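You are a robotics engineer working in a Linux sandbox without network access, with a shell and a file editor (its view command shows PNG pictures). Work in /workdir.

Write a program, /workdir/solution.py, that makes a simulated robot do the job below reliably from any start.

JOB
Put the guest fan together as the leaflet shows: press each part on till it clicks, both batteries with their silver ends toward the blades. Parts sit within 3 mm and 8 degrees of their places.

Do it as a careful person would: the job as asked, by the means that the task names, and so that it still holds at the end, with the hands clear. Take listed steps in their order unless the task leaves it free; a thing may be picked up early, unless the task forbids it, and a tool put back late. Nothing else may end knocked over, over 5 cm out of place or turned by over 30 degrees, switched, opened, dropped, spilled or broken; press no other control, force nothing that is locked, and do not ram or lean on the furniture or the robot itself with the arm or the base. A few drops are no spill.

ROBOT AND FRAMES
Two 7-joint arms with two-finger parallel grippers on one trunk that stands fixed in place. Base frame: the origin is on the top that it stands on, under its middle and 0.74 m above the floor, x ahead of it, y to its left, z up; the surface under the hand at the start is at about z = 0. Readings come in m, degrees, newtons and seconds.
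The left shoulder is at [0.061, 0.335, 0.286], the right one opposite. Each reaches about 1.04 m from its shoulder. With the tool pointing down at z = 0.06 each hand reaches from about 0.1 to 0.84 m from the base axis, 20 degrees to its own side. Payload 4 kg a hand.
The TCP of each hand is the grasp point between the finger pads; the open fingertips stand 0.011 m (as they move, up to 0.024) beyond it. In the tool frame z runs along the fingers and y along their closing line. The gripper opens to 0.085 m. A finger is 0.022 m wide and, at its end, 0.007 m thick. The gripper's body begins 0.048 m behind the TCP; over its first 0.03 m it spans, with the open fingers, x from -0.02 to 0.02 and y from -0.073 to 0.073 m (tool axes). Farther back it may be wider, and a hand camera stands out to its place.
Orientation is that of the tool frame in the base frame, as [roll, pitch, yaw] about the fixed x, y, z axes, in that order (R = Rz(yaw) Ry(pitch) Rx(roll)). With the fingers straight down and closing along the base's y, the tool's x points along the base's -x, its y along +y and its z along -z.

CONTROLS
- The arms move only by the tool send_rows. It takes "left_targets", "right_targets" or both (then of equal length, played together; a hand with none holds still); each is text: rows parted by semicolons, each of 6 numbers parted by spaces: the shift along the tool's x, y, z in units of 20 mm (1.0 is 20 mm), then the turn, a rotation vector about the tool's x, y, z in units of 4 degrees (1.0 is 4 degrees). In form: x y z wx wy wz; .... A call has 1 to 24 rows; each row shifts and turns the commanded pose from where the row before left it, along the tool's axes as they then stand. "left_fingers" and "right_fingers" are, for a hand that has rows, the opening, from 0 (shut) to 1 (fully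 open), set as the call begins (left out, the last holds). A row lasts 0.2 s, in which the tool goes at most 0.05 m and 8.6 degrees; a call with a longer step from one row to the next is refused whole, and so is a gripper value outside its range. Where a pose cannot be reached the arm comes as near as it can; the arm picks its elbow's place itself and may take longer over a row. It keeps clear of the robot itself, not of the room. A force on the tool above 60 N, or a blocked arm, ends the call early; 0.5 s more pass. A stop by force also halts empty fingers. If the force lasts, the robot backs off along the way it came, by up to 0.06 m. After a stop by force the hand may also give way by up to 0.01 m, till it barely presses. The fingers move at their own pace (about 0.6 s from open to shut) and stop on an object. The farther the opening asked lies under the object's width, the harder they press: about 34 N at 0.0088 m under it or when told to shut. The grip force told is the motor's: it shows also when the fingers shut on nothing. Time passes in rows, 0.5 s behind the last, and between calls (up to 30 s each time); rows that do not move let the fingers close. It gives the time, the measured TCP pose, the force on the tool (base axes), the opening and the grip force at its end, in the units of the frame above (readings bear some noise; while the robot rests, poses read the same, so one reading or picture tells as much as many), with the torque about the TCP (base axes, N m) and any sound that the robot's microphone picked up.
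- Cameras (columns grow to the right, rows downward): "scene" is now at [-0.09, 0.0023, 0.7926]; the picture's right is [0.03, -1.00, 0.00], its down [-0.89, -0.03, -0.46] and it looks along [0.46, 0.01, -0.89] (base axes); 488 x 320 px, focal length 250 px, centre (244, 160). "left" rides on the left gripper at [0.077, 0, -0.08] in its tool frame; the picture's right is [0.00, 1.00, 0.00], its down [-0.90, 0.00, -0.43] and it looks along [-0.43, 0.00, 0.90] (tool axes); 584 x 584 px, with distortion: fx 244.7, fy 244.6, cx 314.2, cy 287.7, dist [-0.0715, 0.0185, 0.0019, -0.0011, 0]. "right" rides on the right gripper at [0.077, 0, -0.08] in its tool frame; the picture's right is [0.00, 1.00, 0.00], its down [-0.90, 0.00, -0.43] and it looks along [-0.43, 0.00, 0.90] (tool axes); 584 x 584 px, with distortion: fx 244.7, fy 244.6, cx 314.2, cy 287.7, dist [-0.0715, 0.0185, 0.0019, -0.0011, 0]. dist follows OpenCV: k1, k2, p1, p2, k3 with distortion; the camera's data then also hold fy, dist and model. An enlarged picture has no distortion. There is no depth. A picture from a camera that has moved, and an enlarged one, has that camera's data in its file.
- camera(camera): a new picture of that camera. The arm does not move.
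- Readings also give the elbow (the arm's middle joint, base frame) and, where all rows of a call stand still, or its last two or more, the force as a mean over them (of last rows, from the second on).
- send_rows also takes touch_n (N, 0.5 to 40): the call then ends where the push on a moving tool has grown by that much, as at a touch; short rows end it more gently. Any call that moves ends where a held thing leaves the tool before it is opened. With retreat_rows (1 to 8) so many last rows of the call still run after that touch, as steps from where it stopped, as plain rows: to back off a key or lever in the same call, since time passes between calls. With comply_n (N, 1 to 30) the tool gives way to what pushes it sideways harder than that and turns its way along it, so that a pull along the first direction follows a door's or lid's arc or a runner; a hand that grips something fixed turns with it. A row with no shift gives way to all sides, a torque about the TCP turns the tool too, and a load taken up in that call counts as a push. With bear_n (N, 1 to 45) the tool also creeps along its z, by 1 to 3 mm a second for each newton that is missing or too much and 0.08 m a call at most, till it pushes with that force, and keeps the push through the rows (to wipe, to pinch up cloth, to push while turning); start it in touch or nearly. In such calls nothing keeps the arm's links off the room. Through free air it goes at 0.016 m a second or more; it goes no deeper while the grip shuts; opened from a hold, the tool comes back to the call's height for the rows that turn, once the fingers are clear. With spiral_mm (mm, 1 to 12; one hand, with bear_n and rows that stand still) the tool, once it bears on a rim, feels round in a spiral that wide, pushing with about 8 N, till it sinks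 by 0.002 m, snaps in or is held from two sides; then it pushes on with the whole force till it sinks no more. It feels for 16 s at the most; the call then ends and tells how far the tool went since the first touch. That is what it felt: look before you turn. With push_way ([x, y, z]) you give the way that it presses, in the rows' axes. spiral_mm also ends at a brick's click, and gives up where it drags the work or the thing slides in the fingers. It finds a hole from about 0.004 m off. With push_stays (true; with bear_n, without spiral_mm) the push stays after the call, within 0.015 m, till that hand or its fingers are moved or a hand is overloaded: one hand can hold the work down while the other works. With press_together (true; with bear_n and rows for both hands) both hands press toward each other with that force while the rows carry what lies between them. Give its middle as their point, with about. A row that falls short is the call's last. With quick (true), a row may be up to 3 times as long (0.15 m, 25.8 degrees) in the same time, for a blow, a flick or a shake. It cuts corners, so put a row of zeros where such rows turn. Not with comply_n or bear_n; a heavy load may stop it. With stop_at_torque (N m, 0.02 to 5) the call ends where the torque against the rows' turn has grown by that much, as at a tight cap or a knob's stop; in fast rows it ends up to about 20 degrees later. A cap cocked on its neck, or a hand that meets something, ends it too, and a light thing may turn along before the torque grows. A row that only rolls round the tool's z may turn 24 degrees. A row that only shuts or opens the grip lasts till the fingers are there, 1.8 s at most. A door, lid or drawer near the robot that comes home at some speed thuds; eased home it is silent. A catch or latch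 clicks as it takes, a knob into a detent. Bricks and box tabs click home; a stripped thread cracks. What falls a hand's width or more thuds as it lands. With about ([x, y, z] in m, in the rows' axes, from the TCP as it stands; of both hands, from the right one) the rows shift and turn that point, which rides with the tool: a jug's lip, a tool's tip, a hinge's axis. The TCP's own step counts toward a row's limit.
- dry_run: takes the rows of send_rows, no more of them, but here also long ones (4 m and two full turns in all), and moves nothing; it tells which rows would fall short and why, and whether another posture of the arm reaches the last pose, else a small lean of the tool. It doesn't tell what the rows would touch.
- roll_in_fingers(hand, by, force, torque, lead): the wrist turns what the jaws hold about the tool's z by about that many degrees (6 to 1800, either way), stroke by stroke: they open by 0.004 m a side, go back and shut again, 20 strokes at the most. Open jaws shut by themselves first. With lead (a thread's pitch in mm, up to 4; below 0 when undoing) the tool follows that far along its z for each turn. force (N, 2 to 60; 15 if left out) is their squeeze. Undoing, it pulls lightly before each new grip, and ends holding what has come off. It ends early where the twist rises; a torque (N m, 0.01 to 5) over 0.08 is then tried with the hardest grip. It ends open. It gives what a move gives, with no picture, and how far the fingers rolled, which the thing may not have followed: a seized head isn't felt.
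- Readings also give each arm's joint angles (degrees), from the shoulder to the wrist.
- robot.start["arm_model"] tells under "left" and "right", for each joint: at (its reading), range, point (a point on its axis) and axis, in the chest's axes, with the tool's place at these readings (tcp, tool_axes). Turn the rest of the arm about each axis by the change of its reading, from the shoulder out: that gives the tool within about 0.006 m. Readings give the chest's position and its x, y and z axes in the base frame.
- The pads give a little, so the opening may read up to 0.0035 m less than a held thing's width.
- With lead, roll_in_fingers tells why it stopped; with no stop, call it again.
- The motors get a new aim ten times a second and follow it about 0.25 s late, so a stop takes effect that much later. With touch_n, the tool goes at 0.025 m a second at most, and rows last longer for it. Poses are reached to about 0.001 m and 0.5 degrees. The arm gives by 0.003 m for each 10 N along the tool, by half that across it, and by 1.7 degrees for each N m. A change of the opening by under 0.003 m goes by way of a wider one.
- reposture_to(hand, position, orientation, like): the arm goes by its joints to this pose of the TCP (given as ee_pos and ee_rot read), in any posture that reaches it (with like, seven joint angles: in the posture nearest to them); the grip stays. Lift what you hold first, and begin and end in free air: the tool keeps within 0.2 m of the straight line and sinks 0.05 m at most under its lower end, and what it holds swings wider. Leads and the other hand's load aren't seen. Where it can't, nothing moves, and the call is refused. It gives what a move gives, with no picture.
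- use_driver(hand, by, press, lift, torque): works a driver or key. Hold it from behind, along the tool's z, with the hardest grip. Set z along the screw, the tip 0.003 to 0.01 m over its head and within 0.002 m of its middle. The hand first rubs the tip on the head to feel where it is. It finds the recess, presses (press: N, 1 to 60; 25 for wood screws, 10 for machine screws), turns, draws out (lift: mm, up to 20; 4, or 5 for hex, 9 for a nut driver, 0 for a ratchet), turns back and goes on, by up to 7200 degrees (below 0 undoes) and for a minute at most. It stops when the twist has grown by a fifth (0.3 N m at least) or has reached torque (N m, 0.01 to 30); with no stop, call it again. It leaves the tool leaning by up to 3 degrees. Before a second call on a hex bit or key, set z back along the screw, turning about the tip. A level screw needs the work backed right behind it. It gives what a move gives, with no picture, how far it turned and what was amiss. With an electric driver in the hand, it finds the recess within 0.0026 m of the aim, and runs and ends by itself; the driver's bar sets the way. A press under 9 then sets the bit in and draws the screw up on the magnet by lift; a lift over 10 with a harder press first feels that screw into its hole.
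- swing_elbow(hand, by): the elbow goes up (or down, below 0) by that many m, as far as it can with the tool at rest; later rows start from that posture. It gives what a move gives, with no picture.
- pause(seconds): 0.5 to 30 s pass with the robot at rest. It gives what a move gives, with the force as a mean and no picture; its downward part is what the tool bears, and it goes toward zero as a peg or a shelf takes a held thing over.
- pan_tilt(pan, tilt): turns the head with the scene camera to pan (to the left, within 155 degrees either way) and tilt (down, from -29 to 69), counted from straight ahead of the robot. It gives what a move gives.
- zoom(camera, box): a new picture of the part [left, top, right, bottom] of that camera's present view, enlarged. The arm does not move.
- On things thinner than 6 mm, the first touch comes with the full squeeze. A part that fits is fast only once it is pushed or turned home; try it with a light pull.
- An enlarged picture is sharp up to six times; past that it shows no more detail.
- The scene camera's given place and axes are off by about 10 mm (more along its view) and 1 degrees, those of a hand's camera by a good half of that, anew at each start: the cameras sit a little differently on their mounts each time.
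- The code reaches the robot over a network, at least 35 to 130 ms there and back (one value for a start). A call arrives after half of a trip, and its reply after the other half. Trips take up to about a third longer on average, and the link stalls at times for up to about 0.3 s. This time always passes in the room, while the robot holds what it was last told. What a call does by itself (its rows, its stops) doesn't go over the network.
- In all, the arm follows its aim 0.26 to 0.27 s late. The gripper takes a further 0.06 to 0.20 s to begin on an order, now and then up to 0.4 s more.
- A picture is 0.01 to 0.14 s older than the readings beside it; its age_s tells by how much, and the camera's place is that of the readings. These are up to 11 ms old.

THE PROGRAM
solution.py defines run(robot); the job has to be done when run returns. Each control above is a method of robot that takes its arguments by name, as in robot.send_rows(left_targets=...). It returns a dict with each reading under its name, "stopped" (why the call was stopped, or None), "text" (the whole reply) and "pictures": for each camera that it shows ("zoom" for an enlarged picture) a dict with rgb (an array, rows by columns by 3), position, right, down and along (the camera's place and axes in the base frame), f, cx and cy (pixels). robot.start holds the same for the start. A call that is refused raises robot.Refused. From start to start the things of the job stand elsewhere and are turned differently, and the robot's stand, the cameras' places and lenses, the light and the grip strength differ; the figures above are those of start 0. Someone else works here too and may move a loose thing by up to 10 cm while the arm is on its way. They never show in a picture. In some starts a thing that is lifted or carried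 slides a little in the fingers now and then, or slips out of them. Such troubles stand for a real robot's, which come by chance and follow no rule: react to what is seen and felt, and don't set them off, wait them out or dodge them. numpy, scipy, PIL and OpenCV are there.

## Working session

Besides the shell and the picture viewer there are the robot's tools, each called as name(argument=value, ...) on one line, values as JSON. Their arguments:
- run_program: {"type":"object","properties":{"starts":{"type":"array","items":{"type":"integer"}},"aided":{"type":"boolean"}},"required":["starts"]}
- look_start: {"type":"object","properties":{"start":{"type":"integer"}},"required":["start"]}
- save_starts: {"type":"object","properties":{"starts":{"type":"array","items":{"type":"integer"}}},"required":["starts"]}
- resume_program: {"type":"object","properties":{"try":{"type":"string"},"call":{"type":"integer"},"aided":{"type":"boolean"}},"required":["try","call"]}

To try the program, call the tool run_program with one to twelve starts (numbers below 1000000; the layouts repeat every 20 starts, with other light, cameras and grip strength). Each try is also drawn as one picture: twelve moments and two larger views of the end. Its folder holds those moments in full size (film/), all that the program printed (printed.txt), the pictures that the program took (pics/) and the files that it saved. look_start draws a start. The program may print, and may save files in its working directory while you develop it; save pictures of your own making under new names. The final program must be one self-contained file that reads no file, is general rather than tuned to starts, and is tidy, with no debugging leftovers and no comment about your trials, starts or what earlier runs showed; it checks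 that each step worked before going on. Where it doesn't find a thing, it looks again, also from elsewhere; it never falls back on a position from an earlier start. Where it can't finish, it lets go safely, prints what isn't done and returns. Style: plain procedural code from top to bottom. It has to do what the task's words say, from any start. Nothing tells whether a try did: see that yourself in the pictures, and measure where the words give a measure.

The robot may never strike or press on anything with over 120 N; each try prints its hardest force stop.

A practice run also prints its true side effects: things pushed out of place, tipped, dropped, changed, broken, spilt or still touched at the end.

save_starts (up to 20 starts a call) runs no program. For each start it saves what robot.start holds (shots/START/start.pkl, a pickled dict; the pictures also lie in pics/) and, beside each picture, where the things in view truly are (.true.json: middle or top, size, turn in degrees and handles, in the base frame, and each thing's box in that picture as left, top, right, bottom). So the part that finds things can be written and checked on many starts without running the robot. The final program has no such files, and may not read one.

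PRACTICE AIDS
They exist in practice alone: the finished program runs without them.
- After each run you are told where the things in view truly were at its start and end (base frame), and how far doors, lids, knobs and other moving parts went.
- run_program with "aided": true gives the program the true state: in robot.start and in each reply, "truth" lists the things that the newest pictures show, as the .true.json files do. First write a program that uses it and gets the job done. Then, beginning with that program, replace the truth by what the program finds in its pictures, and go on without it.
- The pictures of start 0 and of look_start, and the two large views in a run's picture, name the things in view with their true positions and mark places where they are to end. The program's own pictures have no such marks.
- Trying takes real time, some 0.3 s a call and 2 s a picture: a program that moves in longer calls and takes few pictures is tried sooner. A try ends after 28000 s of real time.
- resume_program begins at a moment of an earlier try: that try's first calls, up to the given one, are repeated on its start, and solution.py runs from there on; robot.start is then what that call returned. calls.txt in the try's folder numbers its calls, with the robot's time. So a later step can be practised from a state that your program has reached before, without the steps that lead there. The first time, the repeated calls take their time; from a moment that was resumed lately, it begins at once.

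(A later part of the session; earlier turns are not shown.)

```bash
cd /workdir; cat src/p2.py src/p3.py
```

```text
# ---------------------------------------------------------------- pictures

def project(picture, points):
    """Pixels of points in the base frame."""
    d = points - picture["position"]
    depth = np.maximum(d @ picture["along"], 1e-3)
    x, y = d @ picture["right"] / depth, d @ picture["down"] / depth
    if "dist" in picture:
        k1, k2, p1, p2, k3 = picture["dist"]
        r2 = np.minimum(x * x + y * y, 4.0)
        g = 1 + k1 * r2 + k2 * r2 ** 2 + k3 * r2 ** 3
        x, y = x * g + 2 * p1 * x * y + p2 * (r2 + 2 * x * x), y * g + p1 * (r2 + 2 * y * y) + 2 * p2 * x * y
    return np.stack([picture["cx"] + picture["f"] * x, picture["cy"] + picture.get("fy", picture["f"]) * y], -1)


def camera_axes(picture):
    return np.c_[picture["right"], picture["down"], picture["along"]]


def with_pose(picture, position, axes):
    return dict(picture, position=position, right=axes[:, 0], down=axes[:, 1], along=axes[:, 2])


def corrected(picture, mount):
    """The picture with its camera shifted and turned by the error of its mount."""
    axes = camera_axes(picture)
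    return with_pose(picture, picture["position"] + axes @ mount[:3], axes @ Rotation.from_rotvec(mount[3:6]).as_matrix())


def enlarge(camera, view, points):
    """An enlarged picture of that camera that holds these points."""
    height, width = view["rgb"].shape[:2]
    pixels = project(view, points)
    low, high = pixels.min(0), pixels.max(0)
    half = np.clip((high - low) / 2, 8, [width / 2, height / 2])
    middle = np.clip((low + high) / 2, half, [width, height] - half)
    box = [int(round(v)) for v in np.r_[middle - half, middle + half]]
    return call("zoom", camera=camera, box=box)["pictures"]["zoom"]


def ray_to_plane(picture, pixel, height):
    """The point at this height that a pixel of an enlarged picture shows."""
    ray = camera_axes(picture) @ [(pixel[0] - picture["cx"]) / picture["f"], (pixel[1] - picture["cy"]) / picture["f"], 1]
    return picture["position"] + ray * (height - picture["position"][2]) / ray[2]


def camera_in_tool(hand):
    start = state["robot"].start
    view = start["pictures"][hand]
    return chain(inverse(measured(hand, start)), (view["position"], camera_axes(view)))


def on_hand(hand, picture):
    """A picture of the hand's camera with its true place, the tool's pose, and the fingers that stand in the way."""
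    tool = chain((picture["position"], camera_axes(picture)), inverse(camera_in_tool(hand)))
    return dict(corrected(picture, state["mounts"].get(hand, np.zeros(6))), tool=tool,
                in_front=[(tool, finger_planes(reading(hand, "gripper_width")))])


def hand_view(hand, tool):
    """The hand's camera as it stands with the tool at this pose, without taking a picture."""
    return on_hand(hand, with_pose(state["robot"].start["pictures"][hand], *chain(tool, camera_in_tool(hand))))


def close_up(hand, points, margin):
    """An enlarged picture by the hand's camera of these points and of a margin round them."""
    around = np.concatenate([points + margin * towards(angle) for angle in range(0, 360, 45)])
    return on_hand(hand, enlarge(hand, hand_view(hand, measured(hand)), around))


# ---------------------------------------------------------------- shapes

def circle(radius, height, count=48):
    angles = np.arange(count) * 2 * np.pi / count
    return np.c_[radius * np.cos(angles), radius * np.sin(angles), np.full(count, float(height))]


def lathe(*profile, count=48):
    """The corners of a round solid with this outline of (radius, height)."""
    return np.concatenate([circle(radius, height, count) for radius, height in profile])


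def slab(x0, x1, half_width, height, radius):
    """The corners of a level rectangle that is rounded by radius."""
    centres = [(x1 - radius, half_width - radius), (x0 + radius, half_width - radius),
               (x0 + radius, radius - half_width), (x1 - radius, radius - half_width)]
    return np.array([[x, y, height] + radius * towards(90 * i + angle)
                     for i, (x, y) in enumerate(centres) for angle in (0, 22.5, 45, 67.5, 90)])


def along_edges(starts, ends, spacing):
    """Points along these edges, their directions and the number of each one's edge."""
    lengths = np.linalg.norm(ends - starts, axis=1)
    counts = np.maximum(1, np.round(lengths / spacing)).astype(int)
    edge = np.repeat(np.arange(len(starts)), counts)
    share = (np.arange(len(edge)) - np.repeat(np.cumsum(counts) - counts, counts) + 0.5) / counts[edge]
    return starts[edge] + share[:, None] * (ends - starts)[edge], ((ends - starts) / lengths[:, None])[edge], edge


def outline(*loops):
    """Points in m along closed lines given in mm."""
    return np.concatenate([along_edges(corners, np.roll(corners, -1, axis=0), 2.0)[0] for corners in loops]) / 1000


def shape(solids, lines=(), spacing=1.0):
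    """The edges of convex solids and of closed lines drawn on them, all given in mm."""
    rows, planes = [], []
    for corners in solids:
        hull = ConvexHull(corners)
        planes.append(np.unique(hull.equations.round(6), axis=0) * [1, 1, 1, 0.001])
        face, side = np.nonzero(hull.neighbors > np.arange(len(hull.neighbors))[:, None])
        one, other = hull.equations[face, :3], hull.equations[hull.neighbors[face, side], :3]
        bend = (one * other).sum(1)
        bent = bend < 0.99999
        points, ways, edge = along_edges(corners[hull.simplices[face, (side + 1) % 3]][bent],
                                         corners[hull.simplices[face, (side + 2) % 3]][bent], spacing)
        rows.append(np.c_[points / 1000, ways, one[bent][edge], other[bent][edge], bend[bent][edge] < 0.88])
    for corners in lines:
        points, ways, _ = along_edges(corners, np.roll(corners, -1, axis=0), spacing)
        facing = -1 if corners[0, 2] < 0 else 1
        rows.append(np.c_[points / 1000, ways, np.tile([0, 0, facing, 0, 0, facing, 1], (len(points), 1))])
    rows = np.concatenate(rows)
    return dict(points=rows[:, :3], ways=rows[:, 3:6], faces=rows[:, 6:12].reshape(-1, 2, 3), sharp=rows[:, 12] > 0, planes=planes)


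def joined(*pieces):
    """One shape from pairs of a shape and the place of its foot."""
    whole = {key: np.concatenate([piece[key] for piece, _ in pieces]) for key in ("ways", "faces", "sharp")}
    whole["points"] = np.concatenate([piece["points"] + foot for piece, foot in pieces])
    whole["planes"] = [np.c_[planes[:, :3], planes[:, 3] - planes[:, :3] @ foot] for piece, foot in pieces for planes in piece["planes"]]
    return whole


def rounded(radius, low, high, fillet):
    """The outline of a cylinder with rounded edges."""
    corner = [(radius - fillet + fillet * np.sin(a), fillet - fillet * np.cos(a)) for a in np.radians([0, 22.5, 45, 67.5, 90])]
    return [(r, low + h) for r, h in corner] + [(r, high - h) for r, h in corner]


def block(x0, x1, y0, y1, z0, z1):
    return np.array([[x, y, z] for x in (x0, x1) for y in (y0, y1) for z in (z0, z1)], float)


def bar(x, half_length, half_width, height):
    return np.array([[x + a * half_length, b * half_width, height] for a, b in ((-1, -1), (1, -1), (1, 1), (-1, 1))], float)


def lying(corners):
    """A round solid of a battery's thickness, laid along x."""
    return corners[:, [2, 1, 0]] + [0, 0, 7]


def blade(angle):
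    half = [(11, 5.8), (31.4, 11.6), (35.5, 11.5), (40.3, 8), (43.3, 3.5), (44, 0.1)]
    corners = [(x, side * y, 5 + 0.255 * side * y - depth) for x, y in half for side in (1, -1) for depth in (0, 1.2)]
    return np.array(corners) @ turn("z", angle).T


def handle():
    layers = [(3, 0), (0.9, 0.9), (0, 3), (0, 9), (0.23, 10.15), (0.88, 11.12), (1.85, 11.77), (3, 12)]
    return np.concatenate([slab(45, 196.9 - inset, 14.7 - inset, height, 4 - inset) for inset, height in layers])


def cross_mark(middle):
    arm = np.array([[3.55, -1.2, 0], [3.55, 1.2, 0], [1.2, 1.2, 0]])
    return np.concatenate([arm @ turn("z", angle).T for angle in (0, 90, 180, 270)]) + middle * 1000


COVER_SOLIDS = [block(-61.7, 61.7, -14.3, 14.3, 12.3, 17.1)] + [block(-61.85, 61.85, 11.5 * side, 14.45 * side, 0, 16.95) for side in (1, -1)]
SOCKET = [circle(4.3, -0.01, 24), circle(3.3, -0.01, 24)]
BAY_SOLIDS = [lathe((2.75, 12), (2.75, 17.5), (1.8, 18.7), count=16) + [64, 0, 0]] \
    + [block(x - 2.6, x + 2.6, -5, 5, 12, 23.5) for x in (77.55, 134.55, 191.55)] \
    + [block(x - 2.9, x + 2.9, 7.4 * side, 10.3 * side, 12, 19.7) for x in (88.9, 123.2, 145.9, 180.2) for side in (1, -1)]
SHAPES = {
    "motor": shape([lathe(*rounded(11.95, 0, 17.9, 1.1)), lathe((1.95, 17.9), (1.95, 28.3), (1, 30))], [circle(11, 18.1)], 0.8),
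    "rotor": shape([lathe((12, 0), (12, 16.1), (11.35, 16.9)), lathe((2.9, 16.9), (2.9, 21), (1.6, 22))]
                   + [blade(angle) for angle in range(0, 360, 72)], spacing=1.5),
    "rotor cap": shape([lathe((10.5, 0), (10.5, 9.05), (8.5, 11.1))], SOCKET),
    "guard": shape([lathe((56, 0), (56, 13), (53.1, 16.1)), lathe((17.5, 16.1), (17.5, 31.4), (16.8, 32.5))], [circle(49, 16.3)], 2.5),
    "battery": shape([lying(lathe((6.6, -23.7), (7, -23.3), (7, -10.2))), lying(lathe((7, -10.2), (7, 24.7), (6.5, 25.2))),
                      lying(lathe((2.55, -25.2), (2.55, -23.7), count=16))]),
    "cover": shape(COVER_SOLIDS, [bar(x, 0.8, 9, 17.7) for x in range(-12, 13, 4)], 1.2),
    "switch cap": shape([lathe((7, 0), (7, 10.1), (4.7, 12.1))], SOCKET, 0.7),
    "body": shape([lathe((52.05, 0), (52.05, 24.5), (51, 26.1)), handle()] + BAY_SOLIDS,
                  [circle(49, 26.3)] + [cross_mark(middle) for middle in CROSSES] + [bar(x, 3, 0.95, 12.3) for x in (123.8, 180.8)], 1.6),
}
COVER_FROM_AFAR = shape(COVER_SOLIDS, spacing=2.0)
TRAY_SHAPE = shape([], [slab(-140, 140, 120, 10, 12), slab(-132, 132, 112, 8, 8)], 5.0)
LEAFLET_CORNERS = np.array([[np.tan(np.radians(LEAFLET_LEAN)) * z, y, z] for y, z in
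                            ((-LEAFLET_HALF_WIDTH, 0), (LEAFLET_HALF_WIDTH, 0), (LEAFLET_HALF_WIDTH, LEAFLET_TOP), (-LEAFLET_HALF_WIDTH, LEAFLET_TOP))])
LEAFLET_SHAPE = shape([], [LEAFLET_CORNERS * 1000], 5.0)
# Points along the upper edges of each thing, for keeping the fingers and what they hold off it.
FOOTPRINTS = {
    "motor": outline(circle(12, 18), circle(2, 30, 4)),
    "rotor": outline(circle(44, 8), circle(28, 8), circle(12, 17), circle(3, 22, 4)),
    "rotor cap": outline(circle(10.5, 11)),
    "guard": outline(circle(56, 14), circle(51, 16), circle(34, 16), circle(17.5, 32.5)),
    "battery": outline(slab(-25, 25, 7, 10, 1), bar(0, 25, 2, 14)),
    "cover": outline(slab(-62, 62, 14.5, 18, 1), bar(0, 55, 5, 18)),
    "switch cap": outline(circle(7, 12)),
    "body": np.r_[outline(circle(52, 26), circle(49, 26), circle(31, 1), circle(13, 1), slab(52, 197, 14.5, 12, 1)),
                  np.concatenate([solid[solid[:, 2] > 12] for solid in BAY_SOLIDS]) / 1000],
    "tray": outline(slab(-140, 140, 120, 12, 1), slab(-135, 135, 115, 12, 1)),
}


def fan_shape(step):
    """The body with the parts on it that change its outline, as it is before this step."""
    fitted = [(SHAPES[kind], np.array([along, 0, height])) for kind, along, height in STEPS[3:step]]
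    return joined((SHAPES["body"], np.zeros(3)), *fitted)


def finger_planes(opening):
    """The convex solids of the two fingers and of the gripper's body, in the tool frame, with a little to spare."""
    tip, inner = 1000 * fingertip(opening) + 0.6, 500 * opening - 0.3
    pad = [(12, inner, tip), (12, inner + 9, tip), (13, inner, tip - 40), (13, inner + 20, tip - 40), (12, inner + 17, tip - 8)]
    link = [(15, inner + 2, tip - 36), (15, inner + 30, tip - 30), (21, 10, -60), (21, 75, -60)]
    solids = [[(s * x, side * y, z) for x, y, z in piece for s in (1, -1)] for piece in (pad, link) for side in (1, -1)]
    solids.append([(x, y, z) for x in (-38, 38) for y in (-45, 45) for z in (-47, -120)])
    return [ConvexHull(np.array(solid) / 1000).equations for solid in solids]


def behind(eye, points, solids):
    """Which points are hidden from the eye by these convex solids."""
    hidden = np.zeros(len(points), bool)
    for planes in solids:
        at_eye, at_point = planes[:, :3] @ eye + planes[:, 3] + 1e-4, points @ planes[:, :3].T + planes[:, 3] + 1e-4
        crossing = at_eye / np.where(abs(at_eye - at_point) < 1e-12, 1e-12, at_eye - at_point)
        enter = np.where(at_point < at_eye, crossing, 0).max(1)
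        leave = np.where(at_point < at_eye, 1, np.where(at_eye > 0, -1, crossing)).min(1)
        hidden |= np.maximum(enter, 0) < np.minimum(leave, 1)
    return hidden


def contour(picture, model, pose):
    """The points of a shape at which the picture should show an edge, their pixels and the normals there."""
    eye = placed(inverse(pose), picture["position"])
    facing = (model["faces"] * (eye - model["points"])[:, None]).sum(2) > 0
    shown = np.flatnonzero((facing[:, 0] != facing[:, 1]) | facing[:, 0] & model["sharp"])
    shown = shown[~behind(eye, model["points"][shown], model["planes"])]
    for frame, solids in picture.get("in_front", []):
        shown = shown[~behind(placed(inverse(frame), picture["position"]), placed(chain(inverse(frame), pose), model["points"][shown]), solids)]
    points = model["points"][shown]
    pixels = project(picture, placed(pose, points))
    ways = project(picture, placed(pose, points + 1e-4 * model["ways"][shown])) - pixels
    normals = ways[:, ::-1] * [1, -1] / np.maximum(np.linalg.norm(ways, axis=1), 1e-9)[:, None]
    inside = (pixels > 3).all(1) & (pixels < np.array(picture["rgb"].shape[1::-1]) - 4).all(1)
    return points[inside], pixels[inside], normals[inside]


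# ---------------------------------------------------------------- fitting shapes to pictures

def pixels_per_metre(picture, point):
    return picture["f"] / ((point - picture["position"]) @ picture["along"])


def resampled(picture, point, size):
    """The picture with pixels of at least this size at that point, and with the tensor of its colour gradients."""
    factor = min(1.0, round(1 / (size * pixels_per_metre(picture, point)), 1)) or 0.1
    cache = picture.setdefault("cache", {})
    if factor not in cache:
        rgb = cv2.resize(picture["rgb"].astype(np.float32), None, fx=factor, fy=factor, interpolation=cv2.INTER_AREA)
        shade = cv2.GaussianBlur(np.log(rgb + 12), (0, 0), 0.9)
        gx, gy = (cv2.Sobel(shade, cv2.CV_32F, *order, scale=1 / 8) for order in ((1, 0), (0, 1)))
        tensor = np.stack([(gx * gx - gy * gy).sum(2), 2 * (gx * gy).sum(2)], -1)
        grain = np.sqrt(np.percentile((gx * gx + gy * gy).sum(2)[rgb.max(2) > 0], 35))
        cache[factor] = dict(rgb=rgb, tensor=tensor, faint=2.5 * grain + 0.006, f=picture["f"] * factor, fy=picture["f"] * factor,
                             cx=(picture["cx"] + 0.5) * factor - 0.5, cy=(picture["cy"] + 0.5) * factor - 0.5)
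    return dict(picture, **cache[factor])


def edge_strength(picture, tensor, normals):
    """From 0 to 1: how clear an edge with these normals is where the gradients' tensor has these values."""
    nx, ny = normals[..., 0], normals[..., 1]
    across = np.sqrt(np.maximum(tensor[..., 0] * (nx * nx - ny * ny) + tensor[..., 1] * 2 * nx * ny, 0))
    return across / (across + picture["faint"])


def edge_maps(picture, tensor):
    """How clear an edge is at each pixel, for each of twelve directions."""
    return [edge_strength(picture, tensor, towards(angle).astype(np.float32)) for angle in range(0, 180, 15)]


def shift_scores(maps, pixels, normals, radius):
    """For each shift within radius, how well these points lie on edges. The maps have a border of that radius."""
    total = np.zeros((2 * radius + 1, 2 * radius + 1), np.float32)
    bins = np.round(np.degrees(np.arctan2(normals[:, 1], normals[:, 0])) / 15).astype(int) % 12
    for (column, row), k in zip(np.round(pixels).astype(int).tolist(), bins.tolist()):
        total += maps[k][row:row + 2 * radius + 1, column:column + 2 * radius + 1]
    return total / max(len(pixels), 20)


def search(picture, model, pose, reach, turns=(0,), size=0.0005):
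    """How well a shape at best lies on edges, within reach on the table and with one of these turns, and its pose there."""
    middle = placed(pose, model["points"].mean(0))
    picture = resampled(picture, middle, size)
    trials = [(middle + turn("z", angle) @ (pose[0] - middle), turn("z", angle) @ pose[1]) for angle in turns]
    trials = [(trial,) + contour(picture, model, trial)[1:] for trial in trials]
    everywhere = np.round(np.concatenate([pixels for _, pixels, _ in trials])).astype(int)
    if not len(everywhere):
        return 0.0, pose
    radius = int(np.ceil(reach * pixels_per_metre(picture, middle)))
    low, high = everywhere.min(0), everywhere.max(0) + 2 * radius + 1
    maps = edge_maps(picture, np.pad(picture["tensor"], ((radius, radius), (radius, radius), (0, 0)))[low[1]:high[1], low[0]:high[0]])
    best = (0.0, pose)
    for trial, pixels, normals in trials:
        _, score, _, shift = cv2.minMaxLoc(shift_scores(maps, np.round(pixels) - low, normals, radius))
        if score > best[0]:
            moved = ray_to_plane(picture, project(picture, middle) + shift - radius, middle[2])
            best = (score, (trial[0] + moved - middle, trial[1]))
    return best


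def nearest_edges(picture, pixels, normals, window):
    """For each pixel the offset along its normal to the best edge near by, and how clear that edge is."""
    offsets = np.arange(-window - 0.5, window + 0.75, 0.5)
    samples = (pixels[:, None] + normals[:, None] * offsets[None, :, None]).astype(np.float32)
    tensor = cv2.remap(picture["tensor"], samples[..., 0], samples[..., 1], cv2.INTER_CUBIC)
    strength = edge_strength(picture, tensor, normals[:, None])
    left, here, right = strength[:, :-2], strength[:, 1:-1], strength[:, 2:]
    peaks = here * ((here >= left) & (here > right))
    best = (peaks * (1 - 0.4 * (offsets[1:-1] / window) ** 2)).argmax(1)
    left, here, right, peaks = (a[np.arange(len(best)), best] for a in (left, here, right, peaks))
    return offsets[1:-1][best] + np.clip(0.25 * (right - left) / np.maximum(2 * here - left - right, 1e-6), -0.25, 0.25), peaks


def displaced(pose, change, frame=None):
    """The pose shifted and turned (in radians) along and about the axes of a frame, or else its own."""
    frame = pose if frame is None else frame
    return chain(chain(frame, (change[:3], Rotation.from_rotvec(change[3:]).as_matrix())), chain(inverse(frame), pose))


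def refine(pictures, model, pose, freedom, frame=None, size=0.00018):
    """Draw a shape onto the edges of these pictures. Returns its pose and, for each picture, how well it agrees.

    freedom: how far the pose may be off along and about the axes of the frame, in m and degrees.
    """
    spread = np.array(freedom, float) * [1, 1, 1, np.pi / 180, np.pi / 180, np.pi / 180]
    change = np.zeros(6)
    for coarseness, window in ((2, 4), (2, 2.5), (1, 4), (1, 2.5), (1, 2)):
        now, rows, misses, weights, agreement = displaced(pose, change, frame), [], [], [], []
        for picture in pictures:
            picture = resampled(picture, pose[0], size * coarseness)
            points, pixels, normals = contour(picture, model, now)
            if len(points) < 12:
                agreement.append(0.0)
                continue
            offsets, clarity = nearest_edges(picture, pixels, normals, window)
            nudged = [project(picture, placed(displaced(pose, change + 1e-5 * axis, frame), points)) for axis in np.eye(6)]
            rows.append(np.stack([((other - pixels) * normals).sum(1) / 1e-5 for other in nudged], 1) * spread)
            misses.append(offsets)
            weights.append(clarity ** 2)
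            agreement.append(float(np.mean(np.clip(2.5 * clarity - 0.6, 0, 1) * np.exp(-(offsets / 1.5) ** 2))))
        if not rows:
            break
        rows, misses, weights = np.concatenate(rows), np.concatenate(misses), np.concatenate(weights)
        so_far, step = change / np.maximum(spread, 1e-12), np.zeros(6)
        for _ in range(6):
            weighted = rows.T * 0.15 * weights / (1 + ((misses - rows @ step) / (0.35 * window)) ** 2) ** 2
            step = np.linalg.solve(weighted @ rows + np.eye(6), weighted @ misses - so_far)
        change = change + step * spread
    return displaced(pose, change, frame), agreement


def locate(pictures, model, guess, reach, swing, freedom):
    """Find a shape within reach of a guess and within swing of its turn. Returns its agreements and its pose."""
    extent = np.linalg.norm(model["points"] - model["points"].mean(0), axis=1).max()
    pose = guess
    for size in (0.001, 0.0004):
        step = 1.5 * np.degrees(size / extent)
        count = int(np.ceil(swing / step))
        pose = search(pictures[-1], model, pose, reach, np.arange(-count, count + 1) * step, size)[1]
        reach, swing = min(reach, 0.004), min(swing, step)
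    pose, agreement = refine(pictures, model, pose, freedom)
    return agreement, pose
```

```bash
cd /workdir; cat src/p3a.py src/p3c.py
```

```text
# ---------------------------------------------------------------- finding things on the table

def from_above(pictures, xs, ys):
    """Pictures from one place, joined into one that looks straight down on this part of the table, a pixel to a millimetre."""
    eye = pictures[0]["position"]
    x, y = np.meshgrid(np.arange(xs[1], xs[0], -0.001), np.arange(ys[1], ys[0], -0.001), indexing="ij")
    points = np.stack([x, y, np.zeros_like(x)], -1)
    rgb, depth = np.zeros(points.shape, np.uint8), np.zeros(x.shape, np.float32)
    for picture in pictures:
        pixels = project(picture, points).astype(np.float32)
        inside = np.minimum(pixels, np.array(picture["rgb"].shape[1::-1], np.float32) - 1 - pixels).min(2)
        rgb[inside > depth] = cv2.remap(picture["rgb"], pixels, None, cv2.INTER_LINEAR)[inside > depth]
        depth = np.maximum(depth, inside)
    for frame, solids in pictures[0].get("in_front", []):
        coarse = points[::4, ::4]
        hidden = behind(placed(inverse(frame), eye), placed(inverse(frame), coarse.reshape(-1, 3)), solids).reshape(coarse.shape[:2])
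        rgb[cv2.resize(hidden.astype(np.uint8), x.shape[::-1]) > 0] = 0
    view = dict(rgb=rgb, f=1000 * eye[2], cx=1000 * (ys[1] - eye[1]), cy=1000 * (xs[1] - eye[0]), in_front=pictures[0].get("in_front", []))
    return with_pose(view, eye, np.array([[0, -1.0, 0], [-1.0, 0, 0], [0, 0, -1.0]]))


def disc(radius):
    return cv2.getStructuringElement(cv2.MORPH_ELLIPSE, (2 * radius + 1, 2 * radius + 1))


def paint_out(picture, mask, points, margin=2):
    """Clear the part of a mask that these points span in the picture."""
    hull = cv2.convexHull(np.round(project(picture, points)).astype(np.int32))
    cv2.fillConvexPoly(mask, hull, 0)
    cv2.polylines(mask, [hull], True, 0, 2 * margin + 1)


def colour_masks(picture):
    """Where the picture has the colours of the fan's parts and of the trays, judged against the table's."""
    shade = np.log(cv2.GaussianBlur(picture["rgb"].astype(np.float32), (0, 0), 0.8) + 3)
    tones = np.stack([shade[..., 0] - shade[..., 1], shade[..., 2] - shade[..., 1], shade[..., 1]], -1)
    valid = cv2.erode((picture["rgb"].max(2) > 0).astype(np.uint8), disc(3))
    sample = tones[valid > 0][::23]
    red, blue, light = np.moveaxis(tones - np.median(sample[sample[:, 2] > np.percentile(sample[:, 2], 45)], axis=0), -1, 0)
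    lit = light > -1.6
    masks = dict(teal=lit & (red < -0.35), orange=lit & (red > 0.5) & (blue < -0.3), blue=(light > -2) & (blue > 0.55) & (red < -0.1),
                 beige=(blue < np.interp(light, [0.0, 0.2], [-0.1, -0.045])) & (abs(red - 0.02) < 0.075) & (light > -0.3),
                 dark=(blue > 0.06) & (light < -0.25))
    masks = {name: mask.astype(np.uint8) for name, mask in masks.items()}
    return dict(masks, blue=cv2.morphologyEx(masks["blue"], cv2.MORPH_CLOSE, disc(3)), free=valid, light=light)


def peaks(picture, values, least, spacing, count, height):
    """The places, at this height, of the highest values."""
    values, places = values.astype(np.float32), []
    for _ in range(count):
        _, top, _, pixel = cv2.minMaxLoc(values)
        if top < least:
            break
        places.append(ray_to_plane(picture, pixel, height) * [1, 1, 0])
        cv2.circle(values, pixel, spacing, -1e3, -1)
    return places


def share(mask, radius):
    """For each pixel, how much of a disc round it the mask fills."""
    return cv2.filter2D(mask.astype(np.float32), -1, disc(radius) / disc(radius).sum(), borderType=cv2.BORDER_CONSTANT)


def sampled(picture, values, points):
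    column, row = np.round(project(picture, points)).astype(int).T
    return values[np.clip(row, 0, values.shape[0] - 1), np.clip(column, 0, values.shape[1] - 1)]


def best_heading(picture, mask, place, points, turns):
    """The turn at which these points, set at that place, lie most on the mask."""
    scores = [sampled(picture, mask, placed((place, turn("z", angle)), points)).mean() for angle in turns]
    return turns[int(np.argmax(np.convolve(np.tile(scores, 3), np.hanning(7), "same")[len(turns):2 * len(turns)]))]


def fitted(picture, model, place, yaw, reach, turns=(0,)):
    """How well a shape agrees with a picture from above near this place, and its pose there."""
    pose = search(picture, model, (place + floor_at(place) * UP, turn("z", yaw)), reach, turns, 0.001)[1]
    found, agreement = refine([picture], model, pose, [0.005, 0.005, 0.008, 0, 0, 3 * (len(turns) > 1)])
    return agreement[0], (ray_to_plane(picture, project(picture, found[0]), pose[0][2]), found[1])


def floor_at(place):
    trays = [thing["pose"] for thing in state["things"] if thing["kind"] == "tray"]
    return TRAY_FLOOR * any((abs(placed(inverse(tray), place)[:2]) < TRAY_HALF).all() for tray in trays)


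def silver_end_first(picture, pose):
    """A battery's pose with its x pointing from the silver end to the blue one."""
    rgb = np.log(picture["rgb"] + 5.0)
    ends = [placed(pose, [[side * x, y, 0.013] for x in (0.015, 0.018, 0.021) for y in (-0.002, 0, 0.002)]) for side in (1, -1)]
    ahead, back = (np.median(sampled(picture, rgb[..., 2] - rgb[..., 0], end)) for end in ends)
    return pose if ahead > back else spun(pose, 180)


def find_leaflet(picture):
    pose = (np.array([0.52, 0.0, 0.0]), np.eye(3))
    for reach, turns, size in ((0.2, range(-12, 13, 3), 0.005), (0.03, range(-4, 5), 0.002)):
        score, pose = search(picture, LEAFLET_SHAPE, pose, reach, turns, size)
    return score, pose


def find_trays(picture, masks):
    found = []
    for place in peaks(picture, cv2.blur((masks["dark"] & masks["free"]).astype(np.float32), (201, 201)), 0.4, 260, 3, 0.0):
        pose = search(picture, TRAY_SHAPE, (place, np.eye(3)), 0.07, range(-90, 90, 3), 0.005)[1]
        found.append(search(picture, TRAY_SHAPE, pose, 0.01, np.arange(-3, 3.1, 0.5), 0.002))
    return found


def find_fan(picture, masks):
    """The likely poses of the fan's body with what is on it by now, each with its agreement."""
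    spine = np.array([[x, y, 0.015] for x in np.arange(0.06, 0.195, 0.005) for y in (-0.011, 0, 0.011)])
    mask = (masks["beige"] | masks["blue"] | masks["teal"]) & masks["free"]
    found = []
    for place in peaks(picture, share(mask, 54), 0.25, 70, 5, 0.02):
        yaw = best_heading(picture, mask, place, spine, range(0, 360, 3))
        found.append(fitted(picture, fan_shape(state["step"]), place, yaw, 0.03, range(-12, 13, 2)))
    return found


def find_parts(picture, masks, kind):
    """The likely poses of a loose part of this kind, each with its agreement."""
    model, free = SHAPES[kind], masks["free"]
    if kind == "rotor":
        return [fitted(picture, model, place, 0, 0.015, range(0, 72, 4)) for place in peaks(picture, share(masks["teal"] & free, 44), 0.2, 70, 2, 0.008)]
    if kind == "switch cap":
        spots = share(masks["orange"] & free, 7) - share(masks["orange"], 16)
        return [fitted(picture, model, place, 0, 0.006) for place in peaks(picture, spots, 0.3, 15, 3, 0.012)]
    if kind == "guard":
        return [fitted(picture, model, place, 0, 0.025) for place in peaks(picture, share(masks["beige"] & free, 56), 0.35, 70, 3, 0.02)]
    if kind == "cover":
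        core = cv2.erode(masks["beige"] & free, disc(9))
        line = np.array([[x, 0, 0.02] for x in np.arange(-0.05, 0.051, 0.004)])
        return [fitted(picture, COVER_FROM_AFAR, place, best_heading(picture, core, place, line, range(0, 180, 3)), 0.025, range(-8, 9, 2))
                for place in peaks(picture, cv2.GaussianBlur(core.astype(np.float32), (0, 0), 25), 0.04, 60, 3, 0.02)]
    if kind == "battery":
        found, line = [], np.array([[x, y, 0.012] for x in np.arange(-0.018, 0.019, 0.002) for y in (-0.003, 0, 0.003)])
        for place in peaks(picture, cv2.GaussianBlur((masks["blue"] & free).astype(np.float32), (0, 0), 8), 0.3, 24, 4, 0.012):
            yaw = best_heading(picture, masks["blue"], place, line, range(0, 180, 3))
            found += [fitted(picture, model, place - 0.0075 * towards(way), way, 0.006, range(-9, 10, 3)) for way in (yaw, yaw + 180)]
        return found
    fine = resampled(picture, np.zeros(3), 0.001)
    rim = np.zeros(free.shape, np.float32)
    for angle in range(0, 180, 15):
        way = towards(angle).astype(np.float32)
        strength = cv2.dilate(edge_strength(fine, fine["tensor"], way), disc(2))
        for side in (1, -1):
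            rim += np.roll(strength, np.round(side * 12 * way[:2]).astype(int), (1, 0)) / 24
    return [fitted(picture, model, place, 0, 0.008) for place in peaks(picture, rim * (share(free, 12) > 0.7), 0.4, 18, 8, 0.012)]


def likeness(picture, masks, kind, pose):
    """From 0 to 1: how well the colours at this pose suit a part of this kind."""
    if kind == "battery":
        xs = np.arange(-0.023, 0.024, 0.002)
        blue = np.mean(sampled(picture, masks["blue"], placed(pose, [[x, 0, 0.012] for x in xs])) == (xs > -0.01))
        shine = sampled(picture, masks["light"], placed(pose, circle(0.0045, 0.012) - [0.018, 0, 0])).std()
        return blue * np.interp(shine, [0.1, 0.25], [0.75, 1.0])
    if kind in ("rotor cap", "motor"):
        top = placed(pose, np.r_[circle(0.003, 0), circle(0.006, 0)] + {"rotor cap": 0.011, "motor": 0.018}[kind] * UP)
        light = sampled(picture, masks["light"], top)
        white = np.median(light) > 0.1 and light.std() < 0.045
        return 1.0 if white == (kind == "rotor cap") else 0.7
    return 1.0


def doubts(kind, pose):
    """How often a closer look has found no such part at this place."""
    return sum(kind == other and np.linalg.norm((pose[0] - place)[:2]) < 0.02 for other, place in state["mistaken"])


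def missing(kind):
    """How many parts of this kind are neither fitted nor found."""
    return [step[0] for step in STEPS[state["step"]:]].count(kind) - [thing["kind"] for thing in state["things"]].count(kind)


def find_loose(picture, masks, kinds):
    """Add those missing parts of these kinds that the picture shows to the things on the table."""
    bare = masks["free"].copy()
    paint_out(picture, bare, placed(state["body"], lathe((0.052, 0), (0.056, 0.035))))
    paint_out(picture, bare, placed(state["body"], block(0.05, 0.197, -0.015, 0.015, 0, 0.02)))
    for thing in state["things"]:
        if thing["kind"] != "tray":
            paint_out(picture, bare, placed(thing["pose"], SHAPES[thing["kind"]]["points"]))
    for kind, least in (("guard", 0.45), ("cover", 0.52), ("rotor", 0.5), ("battery", 0.5), ("switch cap", 0.45), ("rotor cap", 0.55), ("motor", 0.6)):
        if kind not in kinds or not missing(kind):
            continue
        fits = find_parts(picture, masks if kind in ("rotor", "battery", "switch cap") else dict(masks, free=bare), kind)
        fits = [(score * likeness(picture, masks, kind, pose) - 0.12 * doubts(kind, pose), pose) for score, pose in fits]
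        log_found(kind, fits)
        fits.sort(key=lambda fit: -fit[0])
        state["hints"][kind] = [ray_to_plane(picture, project(picture, middle_of(kind, pose)), 0.02) for _, pose in fits[:4]]
        for score, pose in fits:
            taken = [thing["pose"] for thing in state["things"] if thing["kind"] == kind]
            taken += [seat_of(step) for step in range(state["step"]) if STEPS[step][0] == kind]
            another = all((abs(placed(inverse(other), pose[0])[:2]) > [0.035, 0.009]).any() for other in taken)
            if score > least and another and missing(kind):
                state["things"].append(dict(kind=kind, pose=pose))
                paint_out(picture, bare, placed(pose, SHAPES[kind]["points"]))


def find_all(picture):
    """Find the leaflet, the trays, the fan and the loose parts in a picture of the whole table."""
    masks = colour_masks(picture)
    score, leaflet = find_leaflet(picture)
    state["leaflet"], state["things"] = leaflet if score > 0.6 else None, []
    if score > 0.6:
        paint_out(picture, masks["free"], placed(leaflet, LEAFLET_CORNERS), 8)
    state["things"] = [dict(kind="tray", pose=pose) for score, pose in find_trays(picture, masks) if score > 0.63]
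    fits = [(score - 0.08 * doubts("body", pose), pose) for score, pose in find_fan(picture, masks)]
    log_found("body", fits)
    score, state["body"] = max(fits, key=lambda fit: fit[0], default=(0, None))
    if score < 0.4:
        raise Trouble("the fan's body is nowhere to be seen")
    find_loose(picture, masks, PARTS)


# ---------------------------------------------------------------- measuring from close by

def look(hand, kind, pose, margin):
    picture = close_up(hand, placed(pose, SHAPES[kind]["points"][::7]), margin)
    log("part", picture, kind=kind, guess=pose, hand=hand, margin=margin)
    return picture


def on_rim(kind, pose):
    """Whether a part at this pose reaches over the rim of a tray."""
    foot = placed(pose, FOOTPRINTS[kind])
    beyond = [(abs(placed(inverse(thing["pose"]), foot)[:, :2]) - TRAY_HALF).max(1) for thing in state["things"] if thing["kind"] == "tray"]
    return any(distances.min() < -0.003 and distances.max() > -0.005 for distances in beyond)


def lies_well(kind, pose):
    """Whether a part at this pose stands upright on the bare table or on a tray's floor."""
    return tilt_of(pose) < 6 and abs(pose[0][2] - floor_at(pose[0])) < 0.006 and not on_rim(kind, pose) \
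        and np.linalg.norm((pose[0] - state["body"][0])[:2]) > 0.052


def level_guesses(picture, guess):
    """The poses on the table and on a tray's floor that look from this camera as the guess does."""
    return [(ray_to_plane(picture, project(picture, guess[0]), height), turn("z", heading(guess[1][:, 0]))) for height in (0.0, TRAY_FLOOR)]


def measure_part(kind, guess, picture):
    """The pose of a loose part that stands near the guess."""
    swing = {"rotor": 5, "battery": 8, "cover": 4}.get(kind, 0)
    fits = [locate([picture], SHAPES[kind], start, 0.028, swing, [0.002, 0.002, 0.0003, 0, 0, swing / 2]) for start in level_guesses(picture, guess)]
    (agreement,), pose = max(fits, key=lambda fit: fit[0][0] - 10 * abs(fit[1][0][2] - guess[0][2]))
    log_fit(kind, [agreement], pose)
    if agreement < 0.45:
        state["mistaken"].append((kind, guess[0]))
        raise Trouble("the %s is not where it was" % kind)
    if kind == "battery" and silver_end_first(picture, pose)[1][:, 0] @ pose[1][:, 0] < 0:
        raise Trouble("the battery lies the other way round")
    return pose


def confirm_part(kind, guess, pictures):
    """A loose part's exact pose from these pictures, the last of them taken from just over it."""
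    if len(pictures) > 1:
        freedom = [0.002, 0.002, 0.0003, 0, 0, kind in ("rotor", "battery", "cover")]
        fits = [refine(pictures, SHAPES[kind], start, freedom) for start in level_guesses(pictures[0], guess)]
    else:
        fits = [refine(pictures, SHAPES[kind], guess, [0.001, 0.001, 0.0003, 0, 0, 0], (guess[0], np.eye(3)))]
    pose, agreement = max(fits, key=lambda fit: sum(fit[1]) - 20 * abs(fit[0][0][2] - guess[0][2]))
    log_fit(kind, agreement, pose)
    if agreement[-1] < 0.28:
        raise Trouble("the %s is no longer where it was" % kind)
    return pose


def held_model_pose(tool):
    """Where the held part's shape lies with the tool at this pose."""
    return spun(chain(tool, state["held"]["in_hand"]), -state["held"]["spin"])


def past_held(picture):
    """The picture with the held part among the things that stand in the way."""
    if state["held"]:
        picture["in_front"].append((held_model_pose(picture["tool"]), SHAPES[state["held"]["kind"]]["planes"]))
    return picture


def viewpoint(hand, tool):
    """A pose near this one, and turned like it, from which the hand's camera sees much of the fan."""
    model, points, choices = fan_shape(state["step"]), obstacles(), []
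    seat = np.array([STEPS[state["step"]][1], 0, 0])
    camera_side = heading(tool[1][:, 0])
    for distance, side in [(0.0, 0)] + [(distance, side) for distance in (0.045, 0.085, 0.125) for side in range(0, 360, 30)]:
        pose = (tool[0] + distance * towards(camera_side + side), tool[1])
        seen = contour(past_held(hand_view(hand, pose)), model, state["body"])[0]
        cost = strain(hand, pose) + 8 * distance
        if state["held"]:
            legs = [between(state["aim"][hand], pose, 12), between(pose, tool, 8)]
            cost += 6 * exposure(legs[0], points) + 12 * exposure(legs[1], points) + 4 * (tallest_under(pose, points) > 0)
        choices.append((np.exp(-np.linalg.norm(seen - seat, axis=1) / 0.15).sum(), cost, pose))
    most = max(choice[0] for choice in choices) + 1
    return min(choices, key=lambda choice: choice[1] - 15 * choice[0] / most)[2]


def measure_body(hand, tool):
    """Look at the fan from near this pose of the hand and find just where it lies."""
    travel(hand, viewpoint(hand, tool), rest=2)
    model = fan_shape(state["step"])
    picture = past_held(close_up(hand, placed(state["body"], model["points"][::20]), 0.02))
    log("body", picture, hand=hand)
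    agreement, pose = locate([picture], model, state["body"], 0.03, 5, [0.002, 0.002, 0, 0, 0, 1])
    log_fit("body", agreement, pose)
    if agreement[0] < 0.33:
        state["mistaken"].append(("body", state["body"][0]))
        raise Trouble("the fan is not where it was")
    state["body"] = pose


def check_held(hand):
    """Make sure that the part still sits in the fingers as it did, and measure just how."""
    held = state["held"]
    kind, model = held["kind"], SHAPES[held["kind"]]
    if not holding(hand):
        raise Trouble("the %s is no longer held" % kind)
    picture = close_up(hand, placed(held_model_pose(measured(hand)), model["points"][::7]), 0.01)
    tool = picture["tool"]
    expected, pads = spun(chain(tool, held["as_gripped"]), -held["spin"]), (placed(tool, [0, 0, 0.018]), tool[1])
    log("held", picture, kind=kind, guess=expected, hand=hand)
    freedom = [0.002, 0.001, 0.0005, 0.5, 2, 1.5 * (kind == "rotor")]
    starts = [expected] + [search(picture, model, expected, reach)[1] for reach in (0.002, 0.012)]
    fits = [refine([picture], model, start, freedom, pads) for start in starts]
    pose, (agreement,) = max(fits, key=lambda fit: fit[1][0] - 10 * np.linalg.norm(fit[0][0] - expected[0]))
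    log_held(kind, agreement, pose, expected, tool)
    in_hand = chain(inverse(tool), spun(pose, held["spin"]))
    first = held.setdefault("first_seen", in_hand)
    if agreement < 0.3 or np.linalg.norm(pose[0] - expected[0]) > 0.004 or np.linalg.norm(in_hand[0] - first[0]) > 0.0015:
        held["in_hand"] = raised(held["as_gripped"], 0.006 * (first is not in_hand))
        raise Trouble("the %s has slid in the fingers" % kind)
    held["in_hand"] = in_hand
```

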